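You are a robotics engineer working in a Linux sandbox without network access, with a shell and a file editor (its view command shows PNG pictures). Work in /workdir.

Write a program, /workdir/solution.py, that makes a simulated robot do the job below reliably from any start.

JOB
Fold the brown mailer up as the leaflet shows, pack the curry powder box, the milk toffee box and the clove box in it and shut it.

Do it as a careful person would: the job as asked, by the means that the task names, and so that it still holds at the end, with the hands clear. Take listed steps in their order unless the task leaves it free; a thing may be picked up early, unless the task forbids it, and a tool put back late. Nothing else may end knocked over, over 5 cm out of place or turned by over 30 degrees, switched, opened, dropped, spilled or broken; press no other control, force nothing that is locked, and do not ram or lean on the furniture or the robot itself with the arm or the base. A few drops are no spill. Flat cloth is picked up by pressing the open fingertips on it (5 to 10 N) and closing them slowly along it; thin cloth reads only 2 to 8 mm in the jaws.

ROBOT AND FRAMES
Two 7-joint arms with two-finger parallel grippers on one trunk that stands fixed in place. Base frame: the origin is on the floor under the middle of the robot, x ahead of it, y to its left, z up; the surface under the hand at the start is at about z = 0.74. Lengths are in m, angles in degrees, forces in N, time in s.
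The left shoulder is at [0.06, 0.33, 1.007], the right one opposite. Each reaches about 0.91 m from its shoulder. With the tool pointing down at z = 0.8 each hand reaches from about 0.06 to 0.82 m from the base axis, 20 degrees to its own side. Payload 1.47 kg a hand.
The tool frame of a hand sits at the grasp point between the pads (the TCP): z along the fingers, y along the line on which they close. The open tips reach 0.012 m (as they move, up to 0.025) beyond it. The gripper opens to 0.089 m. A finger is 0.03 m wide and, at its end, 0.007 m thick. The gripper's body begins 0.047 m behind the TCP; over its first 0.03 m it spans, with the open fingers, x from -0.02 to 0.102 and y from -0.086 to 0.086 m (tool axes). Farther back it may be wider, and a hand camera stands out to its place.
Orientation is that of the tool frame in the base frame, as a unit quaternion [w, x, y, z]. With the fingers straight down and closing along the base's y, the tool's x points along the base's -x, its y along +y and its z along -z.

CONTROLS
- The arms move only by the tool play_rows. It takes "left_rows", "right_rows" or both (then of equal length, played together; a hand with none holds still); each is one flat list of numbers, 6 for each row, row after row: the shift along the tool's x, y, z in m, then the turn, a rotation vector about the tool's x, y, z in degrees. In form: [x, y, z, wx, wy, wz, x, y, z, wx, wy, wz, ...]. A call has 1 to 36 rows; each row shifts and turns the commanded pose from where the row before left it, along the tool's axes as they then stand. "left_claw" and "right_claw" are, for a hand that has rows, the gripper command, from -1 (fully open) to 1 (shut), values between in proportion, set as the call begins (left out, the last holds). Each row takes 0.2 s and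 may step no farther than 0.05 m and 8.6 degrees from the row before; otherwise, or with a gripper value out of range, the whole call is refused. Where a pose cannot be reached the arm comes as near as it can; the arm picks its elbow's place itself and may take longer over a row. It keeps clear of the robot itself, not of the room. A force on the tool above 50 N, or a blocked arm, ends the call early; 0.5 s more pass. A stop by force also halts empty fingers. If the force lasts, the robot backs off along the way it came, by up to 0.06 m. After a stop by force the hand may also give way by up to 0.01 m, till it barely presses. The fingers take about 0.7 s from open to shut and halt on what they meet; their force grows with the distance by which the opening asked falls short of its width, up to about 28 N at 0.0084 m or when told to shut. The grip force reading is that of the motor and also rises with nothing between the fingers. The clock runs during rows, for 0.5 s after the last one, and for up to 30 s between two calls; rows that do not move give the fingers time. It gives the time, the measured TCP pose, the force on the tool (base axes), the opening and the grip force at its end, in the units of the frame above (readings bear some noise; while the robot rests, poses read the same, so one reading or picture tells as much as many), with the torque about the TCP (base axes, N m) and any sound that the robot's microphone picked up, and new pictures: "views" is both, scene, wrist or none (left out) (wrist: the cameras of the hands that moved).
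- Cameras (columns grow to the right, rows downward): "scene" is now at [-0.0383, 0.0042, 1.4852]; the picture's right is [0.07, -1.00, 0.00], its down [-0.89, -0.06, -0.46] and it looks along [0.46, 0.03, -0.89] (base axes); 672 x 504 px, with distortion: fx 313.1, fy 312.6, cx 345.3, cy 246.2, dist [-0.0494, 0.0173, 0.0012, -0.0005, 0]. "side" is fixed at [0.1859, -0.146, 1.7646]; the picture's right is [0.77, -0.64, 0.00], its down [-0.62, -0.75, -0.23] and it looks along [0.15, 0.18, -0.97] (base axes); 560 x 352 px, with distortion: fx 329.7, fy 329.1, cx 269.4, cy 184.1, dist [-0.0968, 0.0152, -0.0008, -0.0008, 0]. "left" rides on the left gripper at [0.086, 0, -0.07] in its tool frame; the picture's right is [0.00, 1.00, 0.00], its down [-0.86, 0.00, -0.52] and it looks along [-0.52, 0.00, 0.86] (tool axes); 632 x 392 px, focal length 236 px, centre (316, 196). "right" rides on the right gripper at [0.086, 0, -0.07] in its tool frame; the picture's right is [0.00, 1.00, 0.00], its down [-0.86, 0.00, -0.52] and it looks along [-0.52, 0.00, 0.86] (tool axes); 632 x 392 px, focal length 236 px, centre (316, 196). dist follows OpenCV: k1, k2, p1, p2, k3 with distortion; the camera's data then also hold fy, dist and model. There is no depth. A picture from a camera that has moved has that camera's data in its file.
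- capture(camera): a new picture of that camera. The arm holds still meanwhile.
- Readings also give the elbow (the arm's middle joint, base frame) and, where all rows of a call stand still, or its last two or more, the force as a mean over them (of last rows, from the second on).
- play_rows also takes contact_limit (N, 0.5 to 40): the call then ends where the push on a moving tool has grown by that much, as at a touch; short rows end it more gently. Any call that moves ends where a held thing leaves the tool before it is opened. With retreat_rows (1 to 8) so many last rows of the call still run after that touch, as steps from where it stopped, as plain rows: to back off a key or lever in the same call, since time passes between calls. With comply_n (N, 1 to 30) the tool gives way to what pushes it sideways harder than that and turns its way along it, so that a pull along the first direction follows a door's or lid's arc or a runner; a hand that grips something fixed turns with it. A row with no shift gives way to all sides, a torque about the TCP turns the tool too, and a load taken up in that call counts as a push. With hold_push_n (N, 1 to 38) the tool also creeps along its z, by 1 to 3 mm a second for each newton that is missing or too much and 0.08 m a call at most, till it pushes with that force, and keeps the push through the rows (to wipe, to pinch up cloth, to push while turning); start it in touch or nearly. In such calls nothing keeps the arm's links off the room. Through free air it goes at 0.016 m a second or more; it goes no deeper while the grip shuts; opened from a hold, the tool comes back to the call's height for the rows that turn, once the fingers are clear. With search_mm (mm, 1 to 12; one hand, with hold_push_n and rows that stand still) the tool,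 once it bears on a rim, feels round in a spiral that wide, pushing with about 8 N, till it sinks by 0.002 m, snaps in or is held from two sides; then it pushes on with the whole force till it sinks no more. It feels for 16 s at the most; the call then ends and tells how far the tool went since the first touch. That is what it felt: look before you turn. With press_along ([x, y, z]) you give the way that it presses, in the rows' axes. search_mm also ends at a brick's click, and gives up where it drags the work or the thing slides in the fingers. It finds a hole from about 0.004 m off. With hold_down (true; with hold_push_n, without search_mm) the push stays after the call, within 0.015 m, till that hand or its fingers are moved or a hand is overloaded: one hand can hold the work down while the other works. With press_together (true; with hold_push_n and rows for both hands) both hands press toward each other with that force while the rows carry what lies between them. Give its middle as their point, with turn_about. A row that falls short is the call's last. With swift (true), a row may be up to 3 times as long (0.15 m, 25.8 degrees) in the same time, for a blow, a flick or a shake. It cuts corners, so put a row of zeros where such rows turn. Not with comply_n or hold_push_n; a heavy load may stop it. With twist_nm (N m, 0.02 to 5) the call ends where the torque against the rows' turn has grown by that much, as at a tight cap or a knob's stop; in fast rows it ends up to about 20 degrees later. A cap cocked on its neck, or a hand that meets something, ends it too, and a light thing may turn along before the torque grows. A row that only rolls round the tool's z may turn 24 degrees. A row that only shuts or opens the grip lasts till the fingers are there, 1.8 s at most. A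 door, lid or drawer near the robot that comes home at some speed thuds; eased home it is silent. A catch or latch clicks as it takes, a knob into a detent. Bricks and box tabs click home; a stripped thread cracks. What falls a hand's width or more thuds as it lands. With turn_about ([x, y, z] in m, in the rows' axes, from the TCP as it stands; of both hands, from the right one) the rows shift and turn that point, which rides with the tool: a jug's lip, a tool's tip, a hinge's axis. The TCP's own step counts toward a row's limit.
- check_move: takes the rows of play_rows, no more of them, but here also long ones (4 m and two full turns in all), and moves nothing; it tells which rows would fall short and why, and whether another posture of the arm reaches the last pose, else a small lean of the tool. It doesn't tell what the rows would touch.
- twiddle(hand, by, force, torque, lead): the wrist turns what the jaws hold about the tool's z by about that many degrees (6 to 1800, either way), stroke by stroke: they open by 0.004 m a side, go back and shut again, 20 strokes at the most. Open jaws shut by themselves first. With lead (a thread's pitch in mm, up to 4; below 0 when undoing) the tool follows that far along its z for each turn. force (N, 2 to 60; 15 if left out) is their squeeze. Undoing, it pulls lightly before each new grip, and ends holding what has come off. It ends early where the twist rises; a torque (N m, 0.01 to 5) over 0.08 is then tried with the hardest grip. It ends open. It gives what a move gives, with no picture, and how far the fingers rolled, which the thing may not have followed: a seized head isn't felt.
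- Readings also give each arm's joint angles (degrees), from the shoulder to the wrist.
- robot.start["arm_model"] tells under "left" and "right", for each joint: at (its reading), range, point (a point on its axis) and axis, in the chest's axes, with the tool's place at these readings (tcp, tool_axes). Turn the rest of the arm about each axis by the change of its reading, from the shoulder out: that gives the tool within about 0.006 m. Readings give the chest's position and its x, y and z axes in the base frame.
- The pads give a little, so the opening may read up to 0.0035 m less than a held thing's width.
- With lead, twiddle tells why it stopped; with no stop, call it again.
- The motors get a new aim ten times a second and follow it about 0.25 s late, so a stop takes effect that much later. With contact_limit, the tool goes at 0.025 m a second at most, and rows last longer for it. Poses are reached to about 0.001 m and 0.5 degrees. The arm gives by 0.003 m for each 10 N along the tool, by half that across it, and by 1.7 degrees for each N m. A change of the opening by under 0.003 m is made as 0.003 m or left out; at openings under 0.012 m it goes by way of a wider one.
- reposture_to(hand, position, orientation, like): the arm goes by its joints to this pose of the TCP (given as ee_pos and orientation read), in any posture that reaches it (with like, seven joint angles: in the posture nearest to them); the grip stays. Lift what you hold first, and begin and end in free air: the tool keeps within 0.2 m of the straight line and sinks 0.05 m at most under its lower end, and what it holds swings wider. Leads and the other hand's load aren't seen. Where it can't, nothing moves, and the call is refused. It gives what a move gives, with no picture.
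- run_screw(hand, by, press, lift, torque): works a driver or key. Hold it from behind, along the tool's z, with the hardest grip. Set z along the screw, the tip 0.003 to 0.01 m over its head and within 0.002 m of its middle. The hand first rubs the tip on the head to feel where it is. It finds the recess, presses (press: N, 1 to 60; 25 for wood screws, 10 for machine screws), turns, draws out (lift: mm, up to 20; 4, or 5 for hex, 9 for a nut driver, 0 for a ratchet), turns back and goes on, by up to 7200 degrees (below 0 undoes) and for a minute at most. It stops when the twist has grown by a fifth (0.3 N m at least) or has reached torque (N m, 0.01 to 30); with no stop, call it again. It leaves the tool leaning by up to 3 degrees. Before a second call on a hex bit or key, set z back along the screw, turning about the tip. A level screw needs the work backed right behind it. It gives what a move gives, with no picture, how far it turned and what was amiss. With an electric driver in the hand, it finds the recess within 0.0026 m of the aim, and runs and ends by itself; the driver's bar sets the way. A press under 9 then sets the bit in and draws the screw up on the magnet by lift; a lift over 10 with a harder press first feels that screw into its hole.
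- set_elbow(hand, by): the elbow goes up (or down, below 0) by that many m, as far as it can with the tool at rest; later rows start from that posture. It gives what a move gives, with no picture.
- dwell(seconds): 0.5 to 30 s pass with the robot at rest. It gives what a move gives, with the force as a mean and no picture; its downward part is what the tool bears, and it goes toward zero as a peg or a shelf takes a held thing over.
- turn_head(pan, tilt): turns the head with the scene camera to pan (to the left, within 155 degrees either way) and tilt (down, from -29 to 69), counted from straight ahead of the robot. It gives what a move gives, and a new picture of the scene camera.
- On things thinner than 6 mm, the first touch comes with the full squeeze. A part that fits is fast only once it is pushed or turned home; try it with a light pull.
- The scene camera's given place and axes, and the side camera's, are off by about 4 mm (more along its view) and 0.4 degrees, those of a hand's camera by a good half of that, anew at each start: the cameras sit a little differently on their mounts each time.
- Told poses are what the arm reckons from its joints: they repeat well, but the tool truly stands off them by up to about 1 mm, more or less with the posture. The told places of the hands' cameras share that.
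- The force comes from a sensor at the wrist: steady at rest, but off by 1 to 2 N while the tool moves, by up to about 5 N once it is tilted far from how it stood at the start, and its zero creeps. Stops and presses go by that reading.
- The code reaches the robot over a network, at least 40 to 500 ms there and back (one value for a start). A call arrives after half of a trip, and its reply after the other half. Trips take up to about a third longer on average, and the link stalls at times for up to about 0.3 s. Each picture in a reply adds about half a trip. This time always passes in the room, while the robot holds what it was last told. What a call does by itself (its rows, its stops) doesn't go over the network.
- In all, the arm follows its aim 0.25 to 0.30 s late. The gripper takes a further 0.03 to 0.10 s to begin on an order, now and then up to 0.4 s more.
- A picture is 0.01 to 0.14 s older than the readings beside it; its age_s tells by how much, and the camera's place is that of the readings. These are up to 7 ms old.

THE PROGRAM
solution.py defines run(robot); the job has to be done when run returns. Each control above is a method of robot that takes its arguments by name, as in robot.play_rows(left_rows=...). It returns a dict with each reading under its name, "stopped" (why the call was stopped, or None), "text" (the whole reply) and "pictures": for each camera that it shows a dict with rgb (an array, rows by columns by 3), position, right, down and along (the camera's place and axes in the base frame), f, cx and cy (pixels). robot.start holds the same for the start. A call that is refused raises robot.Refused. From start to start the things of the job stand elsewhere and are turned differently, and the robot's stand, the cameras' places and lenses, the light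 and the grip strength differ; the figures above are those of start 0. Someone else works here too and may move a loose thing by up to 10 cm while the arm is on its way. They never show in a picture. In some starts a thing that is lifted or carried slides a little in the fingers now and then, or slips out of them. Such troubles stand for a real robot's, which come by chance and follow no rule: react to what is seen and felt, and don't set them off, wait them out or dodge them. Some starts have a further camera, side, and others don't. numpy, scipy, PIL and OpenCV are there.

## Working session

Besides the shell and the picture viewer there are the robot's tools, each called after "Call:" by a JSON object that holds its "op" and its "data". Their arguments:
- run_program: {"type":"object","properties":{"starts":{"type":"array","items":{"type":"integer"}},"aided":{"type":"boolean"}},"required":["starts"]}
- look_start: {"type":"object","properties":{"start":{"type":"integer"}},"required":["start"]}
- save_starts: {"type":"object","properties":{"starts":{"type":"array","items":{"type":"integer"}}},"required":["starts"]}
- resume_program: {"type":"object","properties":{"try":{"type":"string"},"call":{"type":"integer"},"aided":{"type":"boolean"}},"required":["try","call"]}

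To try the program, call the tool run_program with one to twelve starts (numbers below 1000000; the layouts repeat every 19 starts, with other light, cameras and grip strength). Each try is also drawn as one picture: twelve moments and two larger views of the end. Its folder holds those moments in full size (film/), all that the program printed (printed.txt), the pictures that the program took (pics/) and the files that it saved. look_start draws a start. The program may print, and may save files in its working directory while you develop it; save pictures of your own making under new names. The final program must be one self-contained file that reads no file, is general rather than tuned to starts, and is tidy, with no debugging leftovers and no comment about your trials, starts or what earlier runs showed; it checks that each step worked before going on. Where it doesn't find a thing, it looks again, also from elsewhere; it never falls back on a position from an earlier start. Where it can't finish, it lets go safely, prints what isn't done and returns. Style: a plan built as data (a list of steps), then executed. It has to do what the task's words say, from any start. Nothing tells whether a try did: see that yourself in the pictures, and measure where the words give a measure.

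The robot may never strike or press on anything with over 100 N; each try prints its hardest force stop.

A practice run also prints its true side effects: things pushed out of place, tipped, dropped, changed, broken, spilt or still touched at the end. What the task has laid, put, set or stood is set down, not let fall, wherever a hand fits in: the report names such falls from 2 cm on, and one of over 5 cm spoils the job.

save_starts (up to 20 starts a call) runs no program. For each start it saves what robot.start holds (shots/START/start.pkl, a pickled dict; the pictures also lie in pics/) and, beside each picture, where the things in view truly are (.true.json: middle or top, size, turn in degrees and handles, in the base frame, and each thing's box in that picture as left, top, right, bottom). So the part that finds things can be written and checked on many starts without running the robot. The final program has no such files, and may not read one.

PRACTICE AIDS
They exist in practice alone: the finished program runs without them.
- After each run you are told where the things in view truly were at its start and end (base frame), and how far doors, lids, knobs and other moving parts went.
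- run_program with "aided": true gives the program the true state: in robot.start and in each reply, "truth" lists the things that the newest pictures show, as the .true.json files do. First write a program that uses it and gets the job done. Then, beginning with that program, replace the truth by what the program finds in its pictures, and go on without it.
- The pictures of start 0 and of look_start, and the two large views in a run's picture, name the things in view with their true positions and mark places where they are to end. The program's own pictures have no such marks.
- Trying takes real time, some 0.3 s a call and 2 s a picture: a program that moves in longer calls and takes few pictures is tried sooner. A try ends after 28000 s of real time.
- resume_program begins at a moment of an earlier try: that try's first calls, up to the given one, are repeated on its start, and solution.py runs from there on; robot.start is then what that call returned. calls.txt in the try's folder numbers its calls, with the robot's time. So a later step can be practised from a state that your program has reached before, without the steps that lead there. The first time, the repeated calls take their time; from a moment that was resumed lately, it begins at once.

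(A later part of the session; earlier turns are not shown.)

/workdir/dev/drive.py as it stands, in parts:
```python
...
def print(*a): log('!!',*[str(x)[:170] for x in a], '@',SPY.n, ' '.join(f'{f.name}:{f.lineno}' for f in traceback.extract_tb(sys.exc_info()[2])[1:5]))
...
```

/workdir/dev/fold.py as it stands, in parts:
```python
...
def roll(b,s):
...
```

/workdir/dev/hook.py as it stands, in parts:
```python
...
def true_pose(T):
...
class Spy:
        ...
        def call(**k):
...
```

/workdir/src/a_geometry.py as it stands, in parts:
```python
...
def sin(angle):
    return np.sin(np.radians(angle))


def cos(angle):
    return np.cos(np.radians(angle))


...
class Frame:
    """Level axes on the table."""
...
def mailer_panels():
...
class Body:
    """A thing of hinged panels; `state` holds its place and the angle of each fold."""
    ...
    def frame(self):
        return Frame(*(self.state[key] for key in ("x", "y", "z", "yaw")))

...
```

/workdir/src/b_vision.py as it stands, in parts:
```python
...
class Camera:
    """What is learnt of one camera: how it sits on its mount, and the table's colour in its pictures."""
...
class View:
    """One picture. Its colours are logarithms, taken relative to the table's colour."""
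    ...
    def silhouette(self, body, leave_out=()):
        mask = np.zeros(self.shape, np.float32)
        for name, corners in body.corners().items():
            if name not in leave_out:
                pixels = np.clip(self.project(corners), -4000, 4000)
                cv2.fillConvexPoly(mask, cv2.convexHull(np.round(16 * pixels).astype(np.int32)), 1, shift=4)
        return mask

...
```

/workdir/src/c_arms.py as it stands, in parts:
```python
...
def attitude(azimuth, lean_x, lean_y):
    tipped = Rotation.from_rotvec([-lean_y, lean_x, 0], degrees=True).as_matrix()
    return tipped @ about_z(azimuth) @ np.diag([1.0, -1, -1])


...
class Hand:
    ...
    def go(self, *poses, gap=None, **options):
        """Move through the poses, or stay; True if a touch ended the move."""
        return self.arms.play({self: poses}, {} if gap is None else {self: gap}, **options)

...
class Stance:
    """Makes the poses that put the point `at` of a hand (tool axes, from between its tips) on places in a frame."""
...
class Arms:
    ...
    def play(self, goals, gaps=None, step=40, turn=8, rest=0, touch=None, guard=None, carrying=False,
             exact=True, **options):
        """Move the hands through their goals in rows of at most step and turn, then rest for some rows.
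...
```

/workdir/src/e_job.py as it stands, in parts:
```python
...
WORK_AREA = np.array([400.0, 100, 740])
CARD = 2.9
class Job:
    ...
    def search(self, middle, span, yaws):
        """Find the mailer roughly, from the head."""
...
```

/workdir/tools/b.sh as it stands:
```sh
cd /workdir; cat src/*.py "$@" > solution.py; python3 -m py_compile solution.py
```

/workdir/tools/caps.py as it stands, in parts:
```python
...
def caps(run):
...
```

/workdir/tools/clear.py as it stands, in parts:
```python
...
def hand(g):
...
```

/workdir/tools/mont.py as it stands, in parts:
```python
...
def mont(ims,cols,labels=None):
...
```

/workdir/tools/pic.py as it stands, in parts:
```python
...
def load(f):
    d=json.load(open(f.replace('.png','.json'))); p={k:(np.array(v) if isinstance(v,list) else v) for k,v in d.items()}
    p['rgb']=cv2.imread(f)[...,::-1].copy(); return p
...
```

View /workdir/runs/051_start2/film.png

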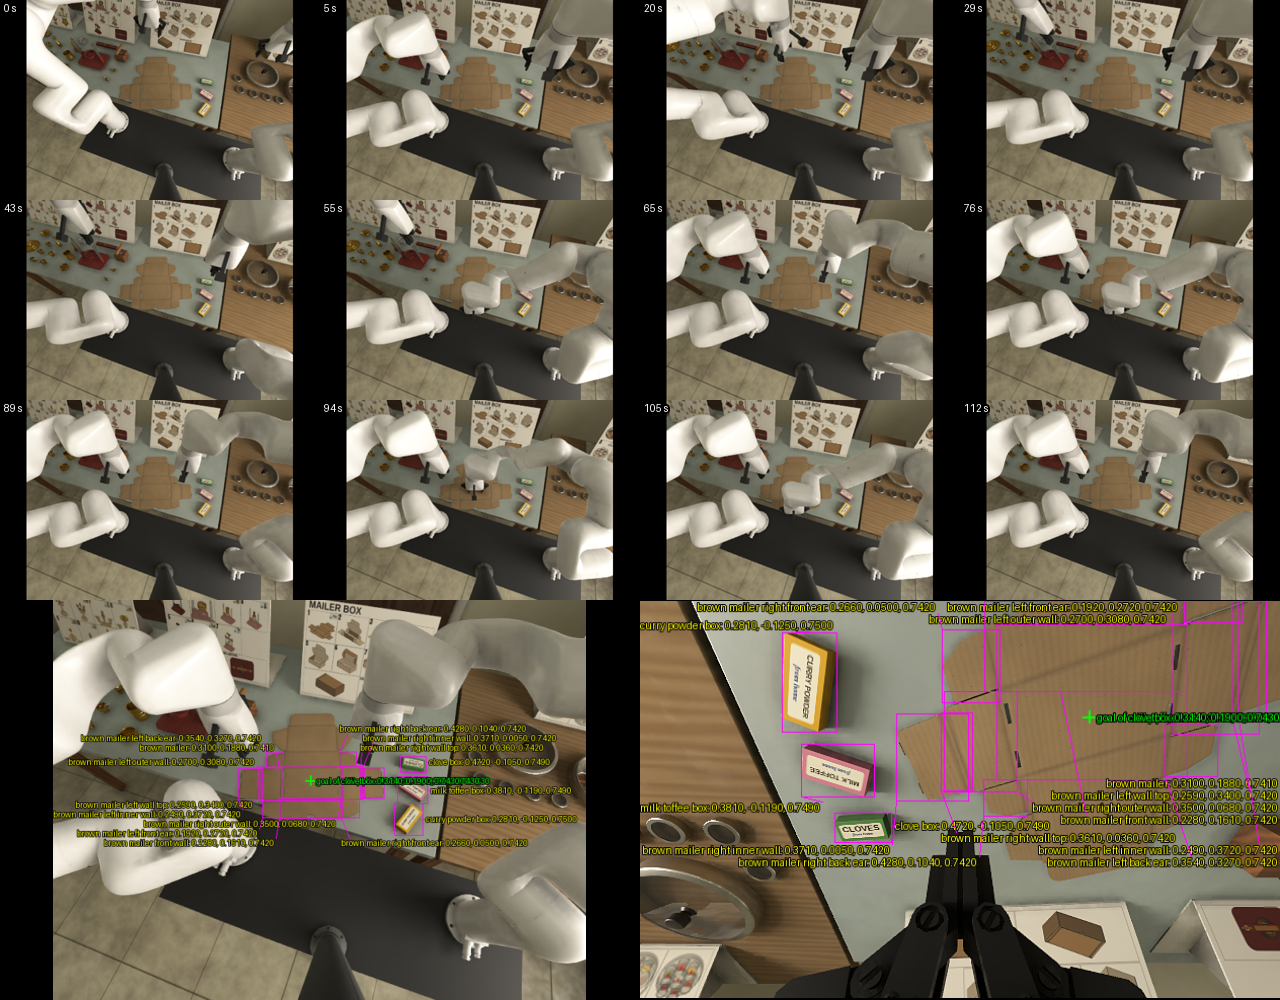

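```bash
cd /workdir && cat > dev/x3.py <<'E'
import pickle
def run(robot):
    job=Job(robot); L=open('log.txt','w'); F=Frame(0,0,740,0)
    def check(hand,*poses):
        rows=[]; aim=hand.aim
        for pose in poses:
            axes=attitude(*aim[3:]); rows+=(axes.T@(pose-aim)[:3]/1000).tolist()+Rotation.from_matrix(axes.T@attitude(*pose[3:])).as_rotvec(degrees=True).tolist(); aim=pose
        return robot.check_move(**{hand.name+'_rows':rows})
    job.arms.play({job.left:[Stance(job.left,F,-180)(330,420,320)],job.right:[Stance(job.right,F,180)(330,40,200)]},{job.right:70,job.left:0},exact=False)
    S=Stance(job.right,F,198,gap=70)
    r=check(job.right,S(174,142,20),S(174,142,8),S(174,142,0.8)); print(r.keys(),r['text'],file=L)
    for y in (60,140,200):
        for az in (150,180,210):
            xs=range(210,149,-5); r=check(job.right,S(230,y,20,azimuth=az),*(S(x,y,0.8,azimuth=az) for x in xs)); print(y,az,r['text'][:200].replace('\n',' '),file=L)
    job.right.go(Stance(job.right,F,180)(330,-150,300))
    job.left.go(Stance(job.left,F,-180)(330,320,200))
    for az,lean,z in ((-180,(0,0),200),(-180,(0,14),180),(-180,(-10,0),20),(-135,(0,8),9),(-180,(-8,20),70)):
      for y in (260,330,400):
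        S=Stance(job.left,F,az,lean); r=check(job.left,*(S(x,y,z) for x in range(330,149,-10))); print(az,lean,z,y,r['text'][:200].replace('\n',' '),file=L)
    p=Stance(job.right,F,180)(330,-150,330)
    job.arms.call('reposture_to',hand='right',position=(p[:3]/1000).tolist(),orientation=np.roll(Rotation.from_matrix(attitude(*p[3:])).as_quat(),1).tolist(),like=[70,0,-40,120,0,80,-140]); print(job.arms.reply['text'],file=L)
    L.close()
E
sh tools/b.sh dev/x3.py; python3 - <<'E'
import json,glob,numpy as np
for s in range(19):
    T=None
    for f in glob.glob(f'/workdir/shots/{s}/pics/*.true.json'):
        d=json.load(open(f)); d=d if isinstance(d,list) else d.get('things',d)
        for t in d:
            if t['name']=='brown mailer': T=t
    x,y=np.array(T['centre'][:2])*1000; a=np.radians(T['yaw']+90); c,sn=np.cos(a),np.sin(a)
    print(s,round(x),round(y),round(T['yaw']+90),'pry',round(x-140*c+42*sn),'push',round(x-142*c),end=' | ')
E
```

```text
0 329 158 33 pry 234 push 210 | 1 395 163 -35 pry 256 push 279 | 2 310 188 18 pry 190 push 175 | 3 341 214 20 pry 224 push 208 | 4 438 212 -23 pry 293 push 307 | 5 365 168 -12 pry 219 push 226 | 6 373 201 -10 pry 228 push 233 | 7 323 92 2 pry 185 push 181 | 8 331 185 6 pry 196 push 190 | 9 337 163 -8 pry 193 push 196 | 10 397 142 30 pry 297 push 274 | 11 427 208 8 pry 294 push 286 | 12 327 93 5 pry 191 push 186 | 13 424 164 10 pry 293 push 284 | 14 416 275 5 pry 280 push 275 | 15 377 90 20 pry 260 push 244 | 16 393 182 22 pry 279 push 261 | 17 432 142 19 pry 313 push 298 | 18 381 183 -6 pry 237 push 240 | 
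```

Call:
{"op": "run_program", "data": {"starts": [2]}}

```text
start 2: the program ran to its end; ended at 13 s after 29 calls; force stops 0; side effects: none; picture: runs/052_start2/film.png
truly, at the start (base frame, m): brown mailer middle [0.31, 0.188, 0.741], turned -72.0 degrees; curry powder box middle [0.281, -0.125, 0.75], turned -23.0 degrees; brown mailer inside top [0.314, 0.189, 0.743], turned -72.0 degrees; milk toffee box middle [0.381, -0.119, 0.749], turned -111.0 degrees; clove box middle [0.472, -0.105, 0.749], turned 95.0 degrees; cup lid middle [0.567, -0.3, 0.746], turned 90.0 degrees; brown mailer tuck flap middle [0.551, 0.268, 0.741], turned to -0.0 degrees (shut 90.0, open 0.0); cup lid middle [0.485, -0.322, 0.746], turned 90.0 degrees; brown mailer lid middle [0.473, 0.243, 0.741], turned to -0.0 degrees (shut 90.0, open 0.0); cup lid middle [0.481, -0.404, 0.746], turned 90.0 degrees; brown mailer left lid wing middle [0.44, 0.344, 0.741], turned to 0.0 degrees (shut 90.0, open 0.0); box cover middle [0.65, -0.452, 0.767], turned 90.0 degrees; brown mailer right lid wing middle [0.508, 0.141, 0.741], turned to 0.0 degrees (shut 90.0, open 0.0); brown mailer back wall middle [0.392, 0.216, 0.741], turned to -0.0 degrees (shut 90.0, open 0.0); press spindle middle [0.495, 0.505, 0.789], turned 0.0 degrees; cup lid middle [0.485, -0.485, 0.746], turned 90.0 degrees
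truly, at the end (base frame, m): brown mailer middle [0.31, 0.188, 0.741], turned -72.0 degrees; curry powder box middle [0.281, -0.125, 0.75], turned -23.0 degrees; brown mailer inside top [0.314, 0.189, 0.743], turned -72.0 degrees; milk toffee box middle [0.381, -0.119, 0.749], turned -111.0 degrees; clove box middle [0.472, -0.105, 0.749], turned 95.0 degrees; brown mailer left back ear middle [0.354, 0.326, 0.741], turned to 0.0 degrees (shut 90.0, open 0.0); brown mailer left outer wall middle [0.27, 0.308, 0.741], turned to -0.0 degrees (shut 90.0, open 0.0); brown mailer left wall top middle [0.259, 0.34, 0.741], turned to 0.0 degrees (shut 90.0, open 0.0); brown mailer left inner wall middle [0.248, 0.372, 0.741], turned to 0.0 degrees (shut 90.0, open 0.0); brown mailer left lid wing middle [0.44, 0.344, 0.741], turned to 0.0 degrees (shut 90.0, open 0.0); brown mailer back wall middle [0.392, 0.216, 0.741], turned to -0.0 degrees (shut 90.0, open 0.0); brown mailer left front ear middle [0.191, 0.272, 0.741], turned to -0.0 degrees (shut 90.0, open 0.0); brown mailer lid middle [0.473, 0.243, 0.741], turned to -0.0 degrees (shut 90.0, open 0.0); press spindle middle [0.495, 0.505, 0.789], turned 0.0 degrees; brown mailer front wall middle [0.228, 0.161, 0.741], turned to 0.0 degrees (shut 90.0, open 0.0); wing nut middle [0.375, 0.515, 0.752], turned -70.0 degrees
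truly, parts that move: brown mailer tuck flap turns from 90 (shut) to 0 (open) degrees: -0 at the start, -0 to -0 on the way, -0 at the end; brown mailer lid turns from 90 (shut) to 0 (open) degrees: -0 at the start, -0 to -0 on the way, -0 at the end; brown mailer left lid wing turns from 90 (shut) to 0 (open) degrees: 0 at the start, 0 to 0 on the way, 0 at the end; brown mailer right lid wing turns from 90 (shut) to 0 (open) degrees: 0 at the start, 0 to 0 on the way, 0 at the end; brown mailer back wall turns from 90 (shut) to 0 (open) degrees: -0 at the start, -0 to -0 on the way, -0 at the end; brown mailer right wall top turns from 90 (shut) to 0 (open) degrees: 0 at the start, 0 to 0 on the way, 0 at the end; brown mailer right outer wall turns from 90 (shut) to 0 (open) degrees: -0 at the start, -0 to -0 on the way, -0 at the end; brown mailer right inner wall turns from 90 (shut) to 0 (open) degrees: 0 at the start, 0 to 0 on the way, 0 at the end
```

```bash
cd /workdir && head -3 runs/052_start2/log.txt | cut -c1-600; sed -n '4,28p' runs/052_start2/log.txt | cut -c1-150; grep -A3 "right_joint" runs/052_start2/log.txt | cut -c1-200 | head -5
```

```text
dict_keys(['stopped', 'text', 'right hand would fall short', 'pictures']) right hand would fall short: row 3 (row 3: the arm would meet the robot's body; short by 0.004 m and 0.0 degrees; no clear posture reaches the last pose from here; it does with the tool turned by [7.0, 13.0, 0.0] degrees about the base axes)
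60 150 right hand would fall short: row 6, 7, 8, 9, 10, 11, 12, 13, 14 (row 6: the arm would meet the robot's body; short by 0.007 m and 0.0 degrees; no clear posture reaches the last pose from here)
60 180 right hand would fall short: row 9, 10, 11, 12, 13, 14 (row 9: the arm would meet the robot's body; short by 0.004 m and 0.0 degrees; no clear posture reaches the last pose from here)
60 210 right hand would fall short: row 6, 7, 8, 9, 10, 11, 12, 13, 14 (row 6: the arm would meet the robot's body; short by 0.007 m and 0.0 degrees; 
140 150 right hand would fall short: row 6, 7, 8, 9, 10, 11, 12, 13, 14 (row 6: the arm would meet the robot's body; short by 0.007 m and 0.0 degrees;
140 180 right hand would fall short: row 9, 10, 11, 12, 13, 14 (row 9: the arm would meet the robot's body; short by 0.004 m and 0.0 degrees; no clear
140 210 right hand would fall short: row 6, 7, 8, 9, 10, 11, 12, 13, 14 (row 6: the arm would meet the robot's body; short by 0.007 m and 0.0 degrees;
200 150 right hand would fall short: row 6, 7, 8, 9, 10, 11, 12, 13, 14 (row 6: the arm would meet the robot's body; short by 0.007 m and 0.0 degrees;
200 180 right hand would fall short: row 9, 10, 11, 12, 13, 14 (row 9: the arm would meet the robot's body; short by 0.004 m and 0.0 degrees; no clear
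200 210 right hand would fall short: row 6, 7, 8, 9, 10, 11, 12, 13, 14 (row 6: the arm would meet the robot's body; short by 0.007 m and 0.0 degrees;
-180 (0, 0) 200 260 left hand would fall short: row 18, 19 (row 18: the arm would meet the robot's body; short by 0.005 m and 0.0 degrees; no clear po
-180 (0, 0) 200 330 left hand would fall short: row 12, 13, 14, 15, 16, 17, 18, 19 (row 12: the arm would meet the robot's body; short by 0.01 m and 0
-180 (0, 0) 200 400 left hand would fall short: row 16, 17, 18, 19 (row 16: the arm would meet the robot's body; short by 0.011 m and 0.0 degrees; no 
-180 (0, 14) 180 260 left hand would fall short: row 11, 13, 14, 15, 16, 17, 18, 19 (row 11: the arm would meet the robot's body; short by 0.006 m and
-180 (0, 14) 180 330 left hand would fall short: row 11, 12, 13, 14, 15, 16, 17, 18, 19 (row 11: the arm would meet the robot's body; short by 0.01 m 
-180 (0, 14) 180 400 every row is in reach
-180 (-10, 0) 20 260 left hand would fall short: row 7, 8, 9, 10, 11, 12, 13, 14, 15, 16, 17, 18, 19 (row 7: the arm would meet the robot's body; shor
-180 (-10, 0) 20 330 left hand would fall short: row 6, 7, 8, 9, 10, 11, 12, 13, 14, 15, 16, 17, 18, 19 (row 6: the arm would meet the robot's body; s
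-180 (-10, 0) 20 400 left hand would fall short: row 8, 9, 10, 11, 12, 13, 14, 15, 16, 17, 18, 19 (row 8: joint 4 at its end (1 is at the shoulder); s
-135 (0, 8) 9 260 left hand would fall short: row 11, 12, 13, 14, 15, 16, 17, 18, 19 (row 11: the arm would meet the robot's body; short by 0.009 m an
-135 (0, 8) 9 330 left hand would fall short: row 10, 11, 12, 13, 14, 15, 16, 17, 18, 19 (row 10: the arm would meet the robot's body; short by 0.009 
-135 (0, 8) 9 400 left hand would fall short: row 13, 14, 15, 16, 17, 18, 19 (row 13: the arm would meet the robot's body; short by 0.005 m and 0.0 de
-180 (-8, 20) 70 260 left hand would fall short: row 9, 10, 11, 12, 13, 14, 15, 16, 17, 18, 19 (row 9: joint 2, 4 at its end (1 is at the shoulder); s
-180 (-8, 20) 70 330 left hand would fall short: row 11, 12, 13, 14, 15, 16, 17, 18, 19 (row 11: the arm would meet the robot's body; short by 0.008 m
-180 (-8, 20) 70 400 left hand would fall short: row 15, 16, 17, 18, 19 (row 15: joint 2, 7 at its end (1 is at the shoulder); short by 0.012 m and 0.
t: 13.3
left_ee_pos: [0.3301, 0.3206, 0.9647]
left_orientation: [0.0, 0.0, 1.0, -0.001]
right_joint angles: [50.9, -30.5, -12.4, 123.4, -6.2, 86.3, -139.4]
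right_elbow: [0.0031, -0.4181, 1.286]
chest position: [-0.0002, -0.0002, 1.0072]
chest axes: [[1.0, 0.0, 0.0], [0.0, 1.0, 0.0], [0.0, 0.0, 1.0]]
```

```bash
cd /workdir && awk '/^== 7/,/^368/' runs/051_start13/log.txt | cut -c1-135 | grep -v "^   >>.*xxxx" | sed -n '1,200p' | sed 's/  */ /g' | awk 'NR>3' | grep -v "^3[56][0-9] let_go" | cut -c1-120
```

```text
 >> 304 r [398.9 199. 0.3] err [ 1.2 -0.3 0.2] sup 0.97 [0.2 0.3 0.2] lFE=90 lI=90 lO=90 lTop=90 rI=97 rO=90 rTop=82
 GRASP curry powder box [185.1 0. 60. ] [577.4 -9.8 185.1] err [-0.6 -2.8 0.1]
305 pick_up r[-19.7 -250.2 200. ] F[0.1 -0.5 0.4] 
306 pick_up r[174.1 -210.9 170.7] F[-0.1 -0.1 -0.1] g88.3 
308 pick_up r[177.9 -210.4 62.4] F[-0.2 -0.3 0.4] g60.5 
 GRASP curry powder box [184.9 0. 60. ] [579.2 -8.1 4.9] err [ 1.2 -1.1 -0.1]
310 pick_up r[177.8 -209.4 38.6] F[-0.1 -0.2 0.2] g60.5 
311 pick_up r[178.1 -208.6 12.2] F[0.2 -0. -0.1] 
312 grasp r[178.9 -208.7 9.2] F[0.2 -0.3 0.2] g40.1 
313 pack r[178.8 -209.2 40.4] F[-0.1 -0.2 -0.2] 
314 pack r[-0.3 -200.3 90. ] F[-0. -0.1 -0.4] 
 >> 315 l [398.6 199.7 0.1] err [ 1. 0.4 -0. ] sup 0.94 [0.3 0.4 0.2] lO=90 lTop=90 rBE=90 rFE=90 rI=97 rO=90 rTop=82
316 pack r[0.2 35.9 86.5] F[-0. -0.6 -0.1] 
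317 pack r[0.6 35.9 19.3] F[-0.2 -0.2 0.1] 
318 pack r[0.7 36.5 12.3] F[0.1 -0.1 0.8] TOUCH 
319 pack r[0.5 36.4 13. ] F[-0.1 -0.2 0.4] g46.1 
320 pack r[0.1 35.6 50.3] F[-0.1 -0.7 0.1] 
321 pack r[-0.2 -3.8 44.2] F[-0.2 -0.6 0.1] g0.0 
322 pack r[-0.6 -3.6 12. ] F[-0.5 0. 0.1] 
323 pack r[-0.8 21.5 12.4] F[0. 0.1 0.4] 
324 pack r[-0.4 -0.7 48.9] F[-0.2 -0.7 0.3] 
325 perch r[-20.8 -151.2 199.6] F[-0.4 -0.2 -0.1] g0.0 
 >> 326 r [398.7 199.5 0.2] err [ 1. -0.2 0.1] sup 0.97 [0.2 0.3 0.2] lFE=90 lI=90 lO=90 lTop=90 rI=97 rO=90 rTop=82
327 box_inside r[1.1 -0. 180.6] F[-0.1 0. -0.3] g88.8 
329 perch r[-20.7 -150.6 200.1] F[-0. -0.2 0.1] g0.0 
== 8 pack the milk toffee box n 329 t 781
 >> 330 r [398.7 199.5 0.3] err [ 1. -0.2 0.2] sup 0.97 [0.2 0.3 0.2] lFE=90 lI=90 lO=90 lTop=90 rI=97 rO=90 rTop=82
 PLACE [398.7 199.5 0.3] -> None crowding [0.] [0.] depth [150.5]
 >> 331 r [398.7 199.5 0.4] err [ 1. -0.1 0.2] sup 0.97 [0.2 0.3 0.2] lFE=90 lI=90 lO=90 lTop=90 rI=97 rO=90 rTop=82
 GRASP milk toffee box [53.6 0. 62. ] [ 361.6 -133.5 53.6] err [0.6 0.5 0.6]
332 pick_up r[-21.4 -250.1 199.4] F[0.2 -0.5 0. ] 
333 pick_up r[-38.5 -330.9 170.7] F[-0.3 -0.9 0.3] g88.8 
335 pick_up r[-39.7 -334.3 62.7] F[-0.2 -0.5 0.1] g61.7 
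 GRASP milk toffee box [53.1 0. 62. ] [ 361.7 -134.4 53.1] err [ 0.7 -0.4 0.1]
337 pick_up r[-39.2 -333.5 38.3] F[-0. -0.8 0.4] g61.7 
338 pick_up r[-39.1 -333.2 11.7] F[-0.2 -0.7 0. ] 
339 grasp r[-39.6 -333.6 9. ] F[-0.1 -0.7 0.1] g42.0 
340 pack r[-39.9 -334.7 39.6] F[-0. -0.4 -0.8] 
341 pack r[-1.3 -199.6 88.1] F[-0.3 -0.1 -0.5] 
 >> 342 l [356.7 207.5 -25. ] err [ 0.7 -0.5 -0. ] sup 0.86 [0.3 0.3 0.2] lFE=90 lTop=90 Lid=1 rBE=90 rFE=90 rI=97 rW=2 
343 pack r[-1.8 -37. 87.9] F[0.6 -1.4 0.4] 
344 pack r[-2. -36.3 87.8] F[0.4 -0.6 1.7] TOUCH 
345 pack r[-1.8 -36.5 87.9] F[0.4 -0.5 0.9] TOUCH 
346 pack r[-1.4 -37.5 88.9] F[0.3 -0.9 0.9] g48.0 
!! pack the milk toffee box: stopped in row 2 (right hand): the force on the tool changed by as much as was asked; the c
347 let_go l[-41.3 135.6 198.8] F[-0. -0.2 -0.3] g0.0 
348 let_go l[-41.9 135.8 268.7] F[-0. 0.1 -0.5] 
349 let_go l[-41.1 135.7 277.1] F[-0.1 -0.2 -0.3] 
350 perch l[-19. 149.6 226.6] F[-0.5 -0.6 1.3] g0.0 STOP stopped in row 3 (left hand): the force on the tool passed its 
!! letting go: stopped in row 3 (left hand): the force on the tool passed its limit at 50 N (the readings are from after
354 perch r[-20.2 -150. 199.1] F[0.2 -0.2 0.5] g0.0 
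358 perch l[-19.1 150.7 226.6] F[-0.2 -0.8 1.6] g0.0 STOP stopped in row 4 (left hand): the force on the tool passed its
!! letting go: stopped in row 4 (left hand): the force on the tool passed its limit at 50 N (the readings are from after
362 perch r[-20.5 -149. 200.2] F[0.3 -0.6 0.3] g0.0 
366 perch l[-18.9 149.6 226.6] F[-0.2 -1.2 1.6] g0.0 STOP stopped in row 4 (left hand): the force on the tool passed its
!! letting go: stopped in row 4 (left hand): the force on the tool passed its limit at 50 N (the readings are from after
 >> 367 r [304.7 307.5 -33. ] err [-52.9 -47.8 3.8] sup 0.00 [10 10 4] B=91 F=90 lBE=90 lI=90 lO=90 lTop=90 rTop=82
368 perch r[-19.7 -150.3 270.5] F[0.3 -0.2 -0.3] g0.0 
```

```bash
cd /workdir && awk '/^== 7/,/^614/' runs/051_start9/log.txt | sed 's/  */ /g' | grep -v "perch\|pick_up\|box_inside" | awk '/^== 7/,/^== 8/{if($0~/pack|PLACE|GRASP|!!/)print; next} /^== 8/,/^== 10/{if($0~/PLACE|==/)print; next} {print}' | sed 's/lFE=90//; s/rFE=90//; s/lBE=90//; s/rBE=90//; s/lO=90//; s/rO=90//; s/[lr]Top=[0-9]*//g; s/[lr]I=[0-9]*//g; s/  */ /g' | grep -v "^ >>" | cut -c1-110 | awk '/^== 11/,/^== 12/{if($0~/GAUGE|==|PLACE/)print; next}{print}' | sed -n '1,12p;28,200p'
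```

```text
== 7 pack the curry powder box n 401 t 1043
 PLACE [391.6 179.8 0.1] -> None crowding [0.] [0.] depth [197.7]
 GRASP curry powder box [198.5 0. 60. ] [523.3 -64. 18.5] err [-0.7 -2. 0.5]
 GRASP curry powder box [196.5 0. 60. ] [522.7 -60.6 16.5] err [-1.3 1.4 -1.5]
412 pack r[129.6 -240.7 39.1] F[-0.8 -1.3 -0.5] 
413 pack r[-0.9 -199.9 89. ] F[-0.6 -1.9 -0.3] 
415 pack r[0.6 -88. 87.4] F[-0.5 -1.2 0.2] HELD 
!! pack the curry powder box: stopped in row 5 (right hand): the held thing left the tool; the commanded pose 
 PLACE [391.5 179.7 -0.1] -> [391.5 243.7 0. ] crowding [0.] [6.1] depth [197.6]
 GRASP curry powder box [180.9 0. 60. ] [392.4 44. 180.9] err [-0.6 -3. -0.1]
 GRASP curry powder box [181. 0. 60.] [392.9 45.8 181. ] err [-0.1 -1.2 -0. ]
448 pack r[-0.2 -197.4 40.5] F[-0.5 -1.1 -0.5] 
475 pack r[11.7 -381.1 39.2] F[-0.3 -1.5 -0.5] 
476 pack r[1. -201.2 86.6] F[-0.5 -1.6 -0.6] 
478 pack r[0.1 -36.2 88.6] F[-0.7 -1.3 -0.6] 
479 pack r[1.5 -35.4 21.1] F[-0.6 -1.2 -0.6] 
480 pack r[0.1 -35.8 12.4] F[-0.9 -1.2 0.3] TOUCH 
481 pack r[-0.1 -35.9 12.1] F[-0.8 -1.4 0. ] g47.9 
482 pack r[0.2 -35.8 51.2] F[-0.6 -1.3 0.1] 
483 pack r[-0.2 4.3 44.4] F[-0.3 -1.1 0.1] g0.0 
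484 pack r[-0.6 4.4 12.5] F[-0.8 -1.2 0. ] 
485 pack r[-0.7 -19.8 12.9] F[-0.2 -1.2 0.7] 
486 pack r[-0.2 0.5 49.6] F[-0.2 -1.2 -0.4] 
== 9 pack the clove box n 491 t 1192
 PLACE [393.3 243.2 -0.1] -> None crowding [0.] [0.] depth [199.3]
 GRASP clove box [26.9 0. 56. ] [ 549.2 -166.9 26.9] err [ 2.2 -0.9 0.9]
 GRASP clove box [25.3 0. 56. ] [ 546.4 -168. 25.3] err [-0.6 -2. -0.7]
501 grasp r[151.2 -411.8 10.9] F[-0.8 -1.4 0.2] g35.3 
502 pack r[152.1 -412.3 39.5] F[-0.4 -1.6 -0.2] 
503 pack r[-0.3 -200.2 88.1] F[-0.5 -1.7 0. ] 
505 pack r[-1.1 0.1 87.8] F[-0.6 -1.7 -0.1] 
506 pack r[-0.3 -0.1 18.6] F[-0.6 -1.6 -0.3] 
507 pack r[0.1 -0.3 14.5] F[-0.7 -1.1 0.4] TOUCH 
508 pack r[-0.1 -0.3 15.1] F[-0.5 -1.2 0.1] g42.6 
509 pack r[-0.3 -0.1 50.9] F[-0.2 -1.6 0. ] 
== 10 fold the left wing in n 514 t 1234
 PLACE [392.5 243.4 0.2] -> [352.5 155.4 4. ] crowding [0.] [0.] depth [158.6]
517 grip_side_wall l[-9.9 92.3 80. ] F[-1.3 -0.1 -0.2] g30.0 
518 grip_side_wall l[-9.1 92.3 25.3] F[-2.2 0.7 4.4] 
519 grasp l[-8.9 92.4 24.2] F[-2.5 0. 4.8] g9.5 
520 make_room l[-55.2 1.8 24.3] F[-1.6 0.1 1.4] 
521 make_room l[-9.4 91.9 24.6] F[-1.4 0. 0.5] g32.3 
522 make_room l[-9.2 92. 134.4] F[-1.1 -0. 0.3] 
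527 fold_wing r[15.5 -92.9 264.1] F[-0.9 -1.4 0.3] g50.5 
528 fold_wing r[51.7 -36.1 263.7] F[-1. -1.2 -0.1] g50.5 
529 fold_wing r[51.4 -34.1 195.6] F[-0.7 -1.4 0.4] 
530 grasp r[55.7 -34.4 193.6] F[-0.5 -1.3 0.1] g2.7 
531 fold_wing r[56.5 -33.5 193.4] F[-0.9 -1.5 4.3] 
533 fold_wing l[84.3 179.9 159.5] F[-0.2 0. 2.2] 
534 fold_wing l[83.2 119. 128.1] F[-0.3 -0.3 2.2] 
535 fold_wing l[17.1 58.3 127.8] F[-1.4 0.8 2. ] 
536 fold_wing l[17.2 58.4 127.9] F[-1.3 0.6 1.9] 
537 fold_wing l[28.2 109.3 127.7] F[-0.1 -0.6 2. ] 
539 fold_wing r[55.8 -36.4 190.3] F[-0.6 -1.5 0.9] g39.9 
540 fold_wing r[55.7 -36.7 255.5] F[-0.2 -1.6 -0.3] 
 GAUGE {'left wing': 80} lW=82 
== 11 fold the right wing in n 546 t 1311
 PLACE [352.2 154.8 4.3] -> None crowding [0.] [0.] depth [158.3]
 GAUGE {'right wing': 85} lW=82 rW=83 
== 12 fold the flap n 568 t 1359
 PLACE [352.4 154.7 4.6] -> None crowding [0.] [0.] depth [158.5]
573 grip_side_wall r[-29.7 -92.5 79.4] F[-0.6 -1.9 0.3] g30.0 
574 grip_side_wall r[-30.2 -92.6 23.3] F[-0.6 -1.3 0.4] 
575 grasp r[-30. -92.6 23.3] F[-0.7 -1.5 0.4] g9.5 
576 fold_flap r[-29.7 -91.1 23.1] F[-2.5 -6.2 14.7] 
578 fold_flap l[57. 45.4 273.8] F[-1.2 -0.5 0.3] g49.8 (17) 
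579 fold_flap l[57.7 44.6 195.9] F[-1.1 -0.1 0. ] (15) 
580 grasp l[57.5 44.6 194.1] F[-1.4 0. -0.1] g2.7 (15) 
581 fold_flap l[40.4 44.7 186.7] F[-2. 2.7 3. ] (15) 
582 fold_flap l[40.4 44.7 186.7] F[-1.8 2.7 3.1] (15) 
583 fold_flap l[46.6 44.8 191.5] F[-1.4 1.9 2.1] (16) 
584 fold_flap l[48. 44.6 191.6] F[-1.1 -0.1 0.1] g30.0 (15) 
585 fold_flap l[15.4 44.8 251.5] F[-0.5 -0.4 0.1] (14) 
586 fold_flap l[29.3 28.7 272.1] F[-1. 0.1 0.8] g0.0 (14) 
587 fold_flap l[29.8 28.4 224.9] F[-0.7 -0. 0.6] (15) 
588 fold_flap l[0.2 27.9 160.5] F[-1.9 0.9 3.4] (14) 
589 fold_flap l[0.2 27.9 160.1] F[-1.7 0.8 3. ] (15) 
590 fold_flap l[5.3 28.6 249.8] F[-0.9 0.3 0.5] (14) 
592 let_go_of_wall r[-28.9 -92.2 22.6] F[1. 1. 7.] 
593 let_go_of_wall r[-29.3 -92.6 22.9] F[-0.4 -1.3 0.4] g30.4 
594 let_go_of_wall r[-29.5 -94.9 118.4] F[-0.5 -1.3 -0.3] 
 GAUGE {'flap': 64} lW=82 rW=82 T=62
== 13 shut the lid n 599 t 1427
 PLACE [353.2 156.7 4.5] -> None crowding [0.] [0.] depth [159.3]
605 shut_lid r[124.8 -52.6 239.1] F[-0.7 -1.9 0.2] g0.0 
606 shut_lid r[93.8 6.8 122.7] F[-0.3 -1.7 0.8] 
607 shut_lid r[72.8 6.3 121.7] F[-0.6 -1.3 0.2] 
608 shut_lid l[15. -6.6 215.8] F[-0.3 0.1 0.9] g0.0 
609 shut_lid l[5.6 -7.1 195.9] F[-0.7 -0.7 1.6] 
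610 shut_lid l[-63.1 -8.2 69.6] F[-2.7 -0.1 2.1] r[21.6 6.6 89.7] F[4.3 -1.4 6.8] ERR[5 0 5 0 -1 0] J[-90 -35 
611 shut_lid l[-64.8 -8. 66.4] F[-2.7 -0.2 2.5] r[19.3 6.3 85.5] F[2.8 -2.2 4.2] 
612 shut_lid l[-82.1 -6.7 70.3] F[-1.4 0.2 2.3] 
613 shut_lid l[-107.5 110.6 156.1] F[-0.5 0.2 0.6] ERR[9 -32 -26 0 -2 1] J[48 -91 -41 172 -32 84 -133] 
!! shut the lid: the left hand did not get where it was sent @ 613 shut_lid:1424 go:442 play:556
614 let_go l[-107.8 110.3 156.4] F[-0.7 -0.1 0.6] g0.0 
```

```bash
cd /workdir && sed -n '38,74p' dev/shut.py; ls -d runs/0[34]* | tr '\n' ' '; grep -l "shut\|lid" runs/0[34]*/log.txt 2>/dev/null | head
```

```text
    dwell(b,5)
    b.move(**{h:[at(t) for t in(135,120,105,90)]+[at(75,8)]},step=8,tag='back')
    b.move(**{h:b.rel(h,-10,60*s,40)},step=20,tag='out'); b.move(**{h:b.P(h,-30,230*s,230,-135*s)})
def lidpt(L,a,out=1.5): return np.array([57-a*sd(L)+out*cd(L),62.4+a*cd(L)+out*sd(L)])
def flappt(L,T,r,out=1.5): return lidpt(L,109.6,0)+np.array([-r*sd(L+T)+out*cd(L+T),r*cd(L+T)+out*sd(L+T)])
def hold_side(b):
    def at(z,g): return b.P('right',-30,-92.3,z,180,-14,0,gap=g)
    b.move(right=[b.P('right',-70,-150,200,180,-14,0),at(100,30)],rgap=30); b.move(right=at(25,30),step=10,contact_limit=8); b.move(right=at(24,9),rgap=0,hold=5,tag='grip wall')
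    b.move(right=b.cmd['right'],hold=10,hold_push_n=15,hold_down=True,press_along=b.along('right',[0,0,-1]),tag='hold wall')
def kink(b):
    def H(t,r,g=3): u,z=flappt(0,t,r,0); return b.P('left',u,45,z,-90,-t,0,gap=g)
    b.watch=['B','Lid','T']
    b.move(left=[b.P('left',-20,150,270,-90),H(0,100,50)],lgap=50); b.move(left=H(0,22.5,50),step=15); b.move(left=H(0,22.5),lgap=0,hold=5,tag='clamp')
    b.move(left=[H(t,22.5) for t in(10,20,30,40,50)],ang=5,hold=3,tag='kink'); dwell(b,3)
    b.move(left=[H(t,22.5) for t in(40,27)],ang=5); b.move(lgap=30,hold=3); b.sync('left'); b.move(left=H(27,90,30),step=15,tag='off')
def Lf(b,u,z,v=0): return b.P('left',u,v,z,-180,-8,20,pt=(-15,6.5,0),gap=0)
def flap(b,TP):
    def edge(T,dz=0): u,z=flappt(2,T,54); return b.P('left',u,35,z+dz,-180,0,10,pt=(0,6.5,0),gap=0)
    def face(T): u,z=flappt(2,T,40); return b.P('left',u,35,z,-180,0,10,pt=(-15,6.5,0),gap=0)
    b.move(left=edge(25,50),lgap=0); b.move(left=edge(25,3),step=20)
    for T in([35,50],[60,70,80,90]): b.move(left=[edge(t) for t in T],step=5,hold=2,tag='edge')
    b.move(left=[face(100),face(TP)],step=5,hold=2,tag='face'); dwell(b,4)
    b.move(left=[face(95),edge(80),edge(65),edge(60,50)],step=8,tag='free')
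    b.move(rgap=30,hold=3); up(b,'right',110); b.move(right=b.P('right',-40,-200,230,90))
def shut(b,TP=112):
    b.watch=['B','F','Lid','T','lW','rW']
    def Rt(L,a,back=0): u,z=lidpt(L,a,-1.5+back); return b.P('right',u,0,z,0,12,-20,pt=(-15,6.5,0),gap=0)
    def face(L,T,back=0): return Lf(b,*flappt(L,T,37,1.5+back))
    b.move(right=[b.P('right',0,-200,270,0),b.P('right',110,-60,250,0,12,-20)],rgap=0)
    b.move(right=[Rt(2,110,25),Rt(2,60,25),Rt(2,60,4)],step=20,tag='behind')
    b.move(left=[face(3,62,30),face(3,62,8)],step=15)
    for A in([(6,70),(12,80)],[(20,90),(30,95)],[(40,100),(48,106)],[(54,TP),(58,TP)],[(62,TP),(68,TP-4)]):
        b.move(left=[face(*a) for a in A],right=[Rt(L,60) for L,T in A],step=5,hold=2,tag=f'L{A}')
    b.move(left=[face(68,100,0),face(68,100,14)],step=5,hold=2,tag='let go'); b.move(left=b.P('left',-100,150,180,-180,0,14))
    b.move(right=[Rt(L,a) for L,a in((72,60),(78,62),(84,70),(88,80))],step=4,hold=2,tag='lid')
    b.move(right=b.cmd['right'],hold=15,hold_push_n=12,press_along=b.along('right',[0,0,-1]),tag='press'); dwell(b,5)
    b.move(right=b.rel('right',dz=8),step=2,hold=2,tag='ease'); b.move(right=b.rel('right',dz=6),step=2,hold=2,tag='ease'); up(b,'right',120); b.cap(); dwell(b,20); b.cap()
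runs/030_start9 runs/031_start9 runs/032_start9 runs/033_start9 runs/034_start9 runs/035_start9 runs/036_start9 runs/037_start9 runs/038_start9 runs/039_start9 runs/040_start9 runs/041_start9 runs/042_start0 runs/042_start16 runs/043_start9 runs/044_start9 runs/045_start9 runs/046_start9 runs/047_start9 runs/048_start9 runs/049_start0 runs/049_start14 runs/049_start7 runs/049_start9 runs/030_start9/log.txt
runs/038_start9/log.txt
runs/039_start9/log.txt
runs/040_start9/log.txt
runs/041_start9/log.txt
runs/042_start0/log.txt
runs/044_start9/log.txt
runs/048_start9/log.txt
runs/049_start0/log.txt
runs/049_start7/log.txt
```

```bash
cd /workdir && tail -32 runs/041_start9/log.txt | cut -c1-260 | sed 's/  */ /g'
```

```text
 >> 1 side B=89 F=89 lI=86 lW=85 lO=90 lTop=93 Lid=4 rW=86 rO=90 rTop=92 T=64 | [414 194 1] -4 0
 frame [413.6 194.2 740. ] -4.2
2 r tip[109.7 -59.9 250.8] F[-0.6 -1.1 -0.1] gap0.0 B=89 F=89 lW=85 Lid=4 rW=86 T=64 | [0 0 1] 0 0
3 behind r tip[ 71.2 6.1 120.8] F[-0.5 -1.5 -0.4] B=89 lW=85 Lid=4 rW=86 T=64 | [0 0 1] 0 0
4 l tip[ 6. -6.6 196.2] F[-0. 0.2 1.1] B=89 lW=85 Lid=4 rW=86 T=64 | [0 0 1] 0 0
5 L[(6, 70), (12, 80)] l tip[-18.3 -6.9 170.2] F[0.1 0.2 2.1] r tip[ 56.3 6.6 119. ] F[-0.4 -1.1 0. ] B=91 lW=85 Lid=12 rW=86 T=79 | [-1 0 1] 0 0
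6 L[(20, 90), (30, 95)] l tip[-45. -7.5 137.8] F[-0.3 0.1 4.1] r tip[ 40.8 6.4 112.8] F[-0.7 -1. 0.2] B=91 F=89 lW=85 Lid=29 rW=86 T=94 | [-1 0 1] 0 0
7 L[(40, 100), (48, 106)] l tip[-58.5 -7.1 102.9] F[-2.4 0.4 2.8] r tip[ 27.1 6.6 101. ] F[ 0.4 -0.6 2. ] B=91 F=89 lW=88 Lid=45 rW=88 T=107 | [-1 0 1] 0 0
8 L[(54, 112), (58, 112)] l tip[-60.3 -7.4 83.9] F[-2.9 0.4 2.2] r tip[21. 6.3 92.7] F[ 0.8 -0.9 2.9] B=91 F=89 lW=88 Lid=55 rW=88 T=113 | [-1 0 1] 0 0
9 L[(62, 112), (68, 108)] l tip[-65.5 -7.8 66.2] F[-2.5 0.3 1.2] r tip[16.8 6.2 83.3] F[ 0.3 -1. 3.6] B=91 F=89 lW=88 Lid=66 rW=88 T=106 | [1 0 1] 0 0
10 let go l tip[-81.3 -6. 70.7] F[-0.3 0.2 1.1] (r [16.8 6.2 83.3] F[ 0.4 -1. 3.4]) B=91 F=89 lW=88 Lid=66 rW=88 T=104 | [1 0 1] 0 0
11 l tip[-100.1 149.6 180.7] F[-0.5 0.5 1. ] (r [16.7 6.2 83.1] F[ 0.2 -1.8 3.4]) B=91 F=89 lW=88 Lid=66 rW=88 T=104 | [1 0 1] 0 0
12 lid r tip[-5.4 6.7 66.4] F[ 2.9 -1. 6.6] ERR[3 0 4 0 0 0] J[ 74 38 -30 95 52 53 22] B=91 F=89 lW=89 Lid=88 rW=89 T=91 | [-11 1 1] 0 0
13 press r tip[-5.5 6.7 64.4] F[ 0.5 -3.7 11.4] B=91 F=89 lW=89 Lid=91 rW=89 T=88 | [-11 1 1] 0 0
 dwell [-0.3 0.1 1. ] [ 0.3 -3.6 12. ] B=91 F=89 lI=86 lW=89 lTop=93 Lid=91 rI=88 rW=89 rO=90 rTop=92 T=88 | [-11 1 1] 0 0
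14 ease r tip[-7.7 6.1 65.6] F[ 0. -1. 1.9] ERR[-2 0 -7 0 0 0] J[ 74 38 -30 95 52 53 22] B=91 F=89 lW=89 Lid=91 rW=89 T=88 | [-12 1 1] 0 0
15 ease r tip[-4.7 6.8 78.3] F[-0.6 -1.4 -0. ] B=91 F=89 lW=89 Lid=91 rW=89 T=88 | [-12 1 1] 0 0
16 r tip[ -5.7 6.5 197.7] F[-0.5 -1.2 -0.2] B=91 F=89 lW=89 Lid=91 rW=89 T=88 | [-12 1 1] 0 0
 >> 17 side B=91 F=89 lI=86 lW=89 lO=90 lTop=93 Lid=91 rI=88 rW=89 rTop=92 T=88 | [-12 1 1] 0 0
 dwell [-0.4 -0. 0.9] [-0.4 -1.2 -0.1] B=91 F=89 lI=86 lW=89 lO=90 lTop=93 Lid=91 rI=88 rW=89 rTop=92 T=88 | [-12 1 1] 0 0
 >> 18 side B=91 F=89 lI=86 lW=89 lO=90 lTop=93 Lid=91 rI=88 rW=89 rTop=92 T=88 | [-12 1 1] 0 0
```

```bash
cd /workdir && cat tools/caps.py; cat tools/mont.py; cat > tools/t8.py <<'E'
import sys; sys.path.insert(0,'tools'); exec(open('tools/caps.py').read()); from mont import mont
ims=[]
for run,ns in(('051_start13',(367,371,372,373)),('051_start9',(624,627))):
    C={c['n']:c for c in caps(run)} if 'n' in caps(run)[0] else None
    print(sorted(C)[-60:-40])
E
python3 tools/t8.py
```

```text
import sys,pickle,glob,os; sys.path.insert(0,'tools')
from mont import mont
exec(''.join(open(f).read() for f in sorted(glob.glob('src/*.py'))))
H=open('dev/hook.py').read(); exec(H[H.index('SHORT='):H.index('class Spy')])
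np.set_printoptions(suppress=True,precision=1,linewidth=200)
def caps(run):
    run=glob.glob(f'runs/{run}*')[0]; out=[]
    P=sorted(glob.glob(run+'/pics/*.png')); C=sorted(glob.glob(run+'/cap_*.pkl'))
    for cam in('left','right','scene'):
        p=[f for f in P if f.endswith(cam+'.png')]; c=[f for f in C if f.endswith(cam+'.pkl')]
        import json
        pos=[np.array(json.load(open(f[:-3]+'json'))['position']) for f in p]; k=0
        for g in c:
            d=pickle.load(open(g,'rb'))
            while k<len(p) and (np.linalg.norm(pos[k]-d['p']['position'])>.0005 or '/000_' in p[k]): k+=1
            if k>=len(p): break
            d['p']['rgb']=cv2.imread(p[k])[...,::-1].copy(); d['cam']=cam; d['n']=int(g.split('cap_')[1][:3]); d['file']=p[k]; out.append(d); k+=1
    return sorted(out,key=lambda d:d['n'])
def rect(view,rgb,fr,u0,u1,v0,v1,s,z=2.9):
    U,V=np.meshgrid(np.arange(u1,u0,-s),np.arange(v1,v0,-s),indexing='ij')
    q=view.project(fr.to_base(np.stack([U,V,U*0+z],-1))).astype(np.float32)
    return cv2.remap(rgb[...,::-1].copy(),q[...,0],q[...,1],cv2.INTER_CUBIC)
def overlay(view,rgb,body,sc=2,colour=None):
    im=cv2.resize(rgb[...,::-1].copy(),None,fx=sc,fy=sc,interpolation=cv2.INTER_CUBIC)
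    _,_,px,n=view.contour(body)
    if not len(px): return im
    miss,ok=view.edges(*(colour or View.card_colour)(view),px,n,2)
    for p,m,o in zip(px,miss,ok): cv2.circle(im,tuple(np.round((p+.5)*sc-.5).astype(int)),1,(0,255,0) if o and abs(m)<1.2 else (0,0,255),-1)
    return im
import sys,cv2,numpy as np
def mont(ims,cols,labels=None):
    h=max(i.shape[0] for i in ims); w=max(i.shape[1] for i in ims)
    rows=(len(ims)+cols-1)//cols
    M=np.zeros((rows*h,cols*w,3),np.uint8)
    for k,i in enumerate(ims):
        i=i.copy()
        if labels: cv2.putText(i,str(labels[k]),(4,16),0,0.55,(0,255,255),2)
        M[k//cols*h:k//cols*h+i.shape[0],k%cols*w:k%cols*w+i.shape[1]]=i
    return M
if __name__=='__main__':
    out=sys.argv[1]; cols=int(sys.argv[2]); sc=float(sys.argv[3])
    fs=sys.argv[4:]
    ims=[cv2.resize(cv2.imread(f),None,fx=sc,fy=sc,interpolation=cv2.INTER_AREA if sc<1 else cv2.INTER_CUBIC) for f in fs]
    cv2.imwrite(out,mont(ims,cols,[f.split('/')[-1][:-4] for f in fs]))
[304, 307, 309, 315, 326, 328, 330, 331, 334, 336, 342, 367, 369, 371, 372, 373, 374, 375, 378, 380]
[555, 566, 568, 570, 571, 577, 597, 599, 601, 602, 604, 623, 625, 627, 628, 629, 630, 631, 634, 636]
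```

```bash
cd /workdir && cat > tools/t8.py <<'E'
import sys; sys.path.insert(0,'tools'); exec(open('tools/caps.py').read())
ims=[]
for run,ns in(('051_start13',(367,371,372)),('051_start9',(623,627,628))):
    C={c['n']:c for c in caps(run)}
    for n in ns:
        c=C[n]; b=Body(mailer_panels(),CARD,740); b.state=c['state']; v=View(c['p'],Camera(),WORK_AREA)
        sc,f=search(b,v,b.frame.origin,220,b.frame.yaw+np.arange(-60,61,5)); print(run,n,c['cam'],round(sc,2),f.place,b.place,true_pose(c['truth']) if 'brown mailer' in c['truth'] else None)
        im=c['p']['rgb'][...,::-1].copy(); m=v.silhouette(f); im[(cv2.morphologyEx(m,cv2.MORPH_GRADIENT,np.ones((2,2)))>0)]=(0,255,0)
        ims+=[cv2.resize(np.vstack([im[:392,:632]]),None,fx=.68,fy=.68)]
cv2.imwrite('pics/a.png',mont(ims,3))
E
python3 tools/t8.py
```

```text
051_start13 367 right 0.4 [300.7 307.5 -35. ] [356.7 207.5 -25. ] [357.7 355.3 -36.8]
051_start13 371 scene 0.54 [348.7 363.5 -35. ] [356.7 207.5 -25. ] [357.6 355.2 -36.8]
051_start13 372 scene 0.54 [348.7 367.5 -35. ] [356.7 207.5 -25. ] [357.6 355.2 -36.8]
051_start9 623 left 0.57 [348.9  34.3  14.3] [352.9 158.3   4.3] [303.6 157.4   1.7]
051_start9 627 scene 0.44 [360.9 194.3  -0.7] [352.9 158.3   4.3] [304. 157.   2.]
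051_start9 628 scene 0.45 [364.9 190.3  -0.7] [352.9 158.3   4.3] [304. 157.   2.]
```

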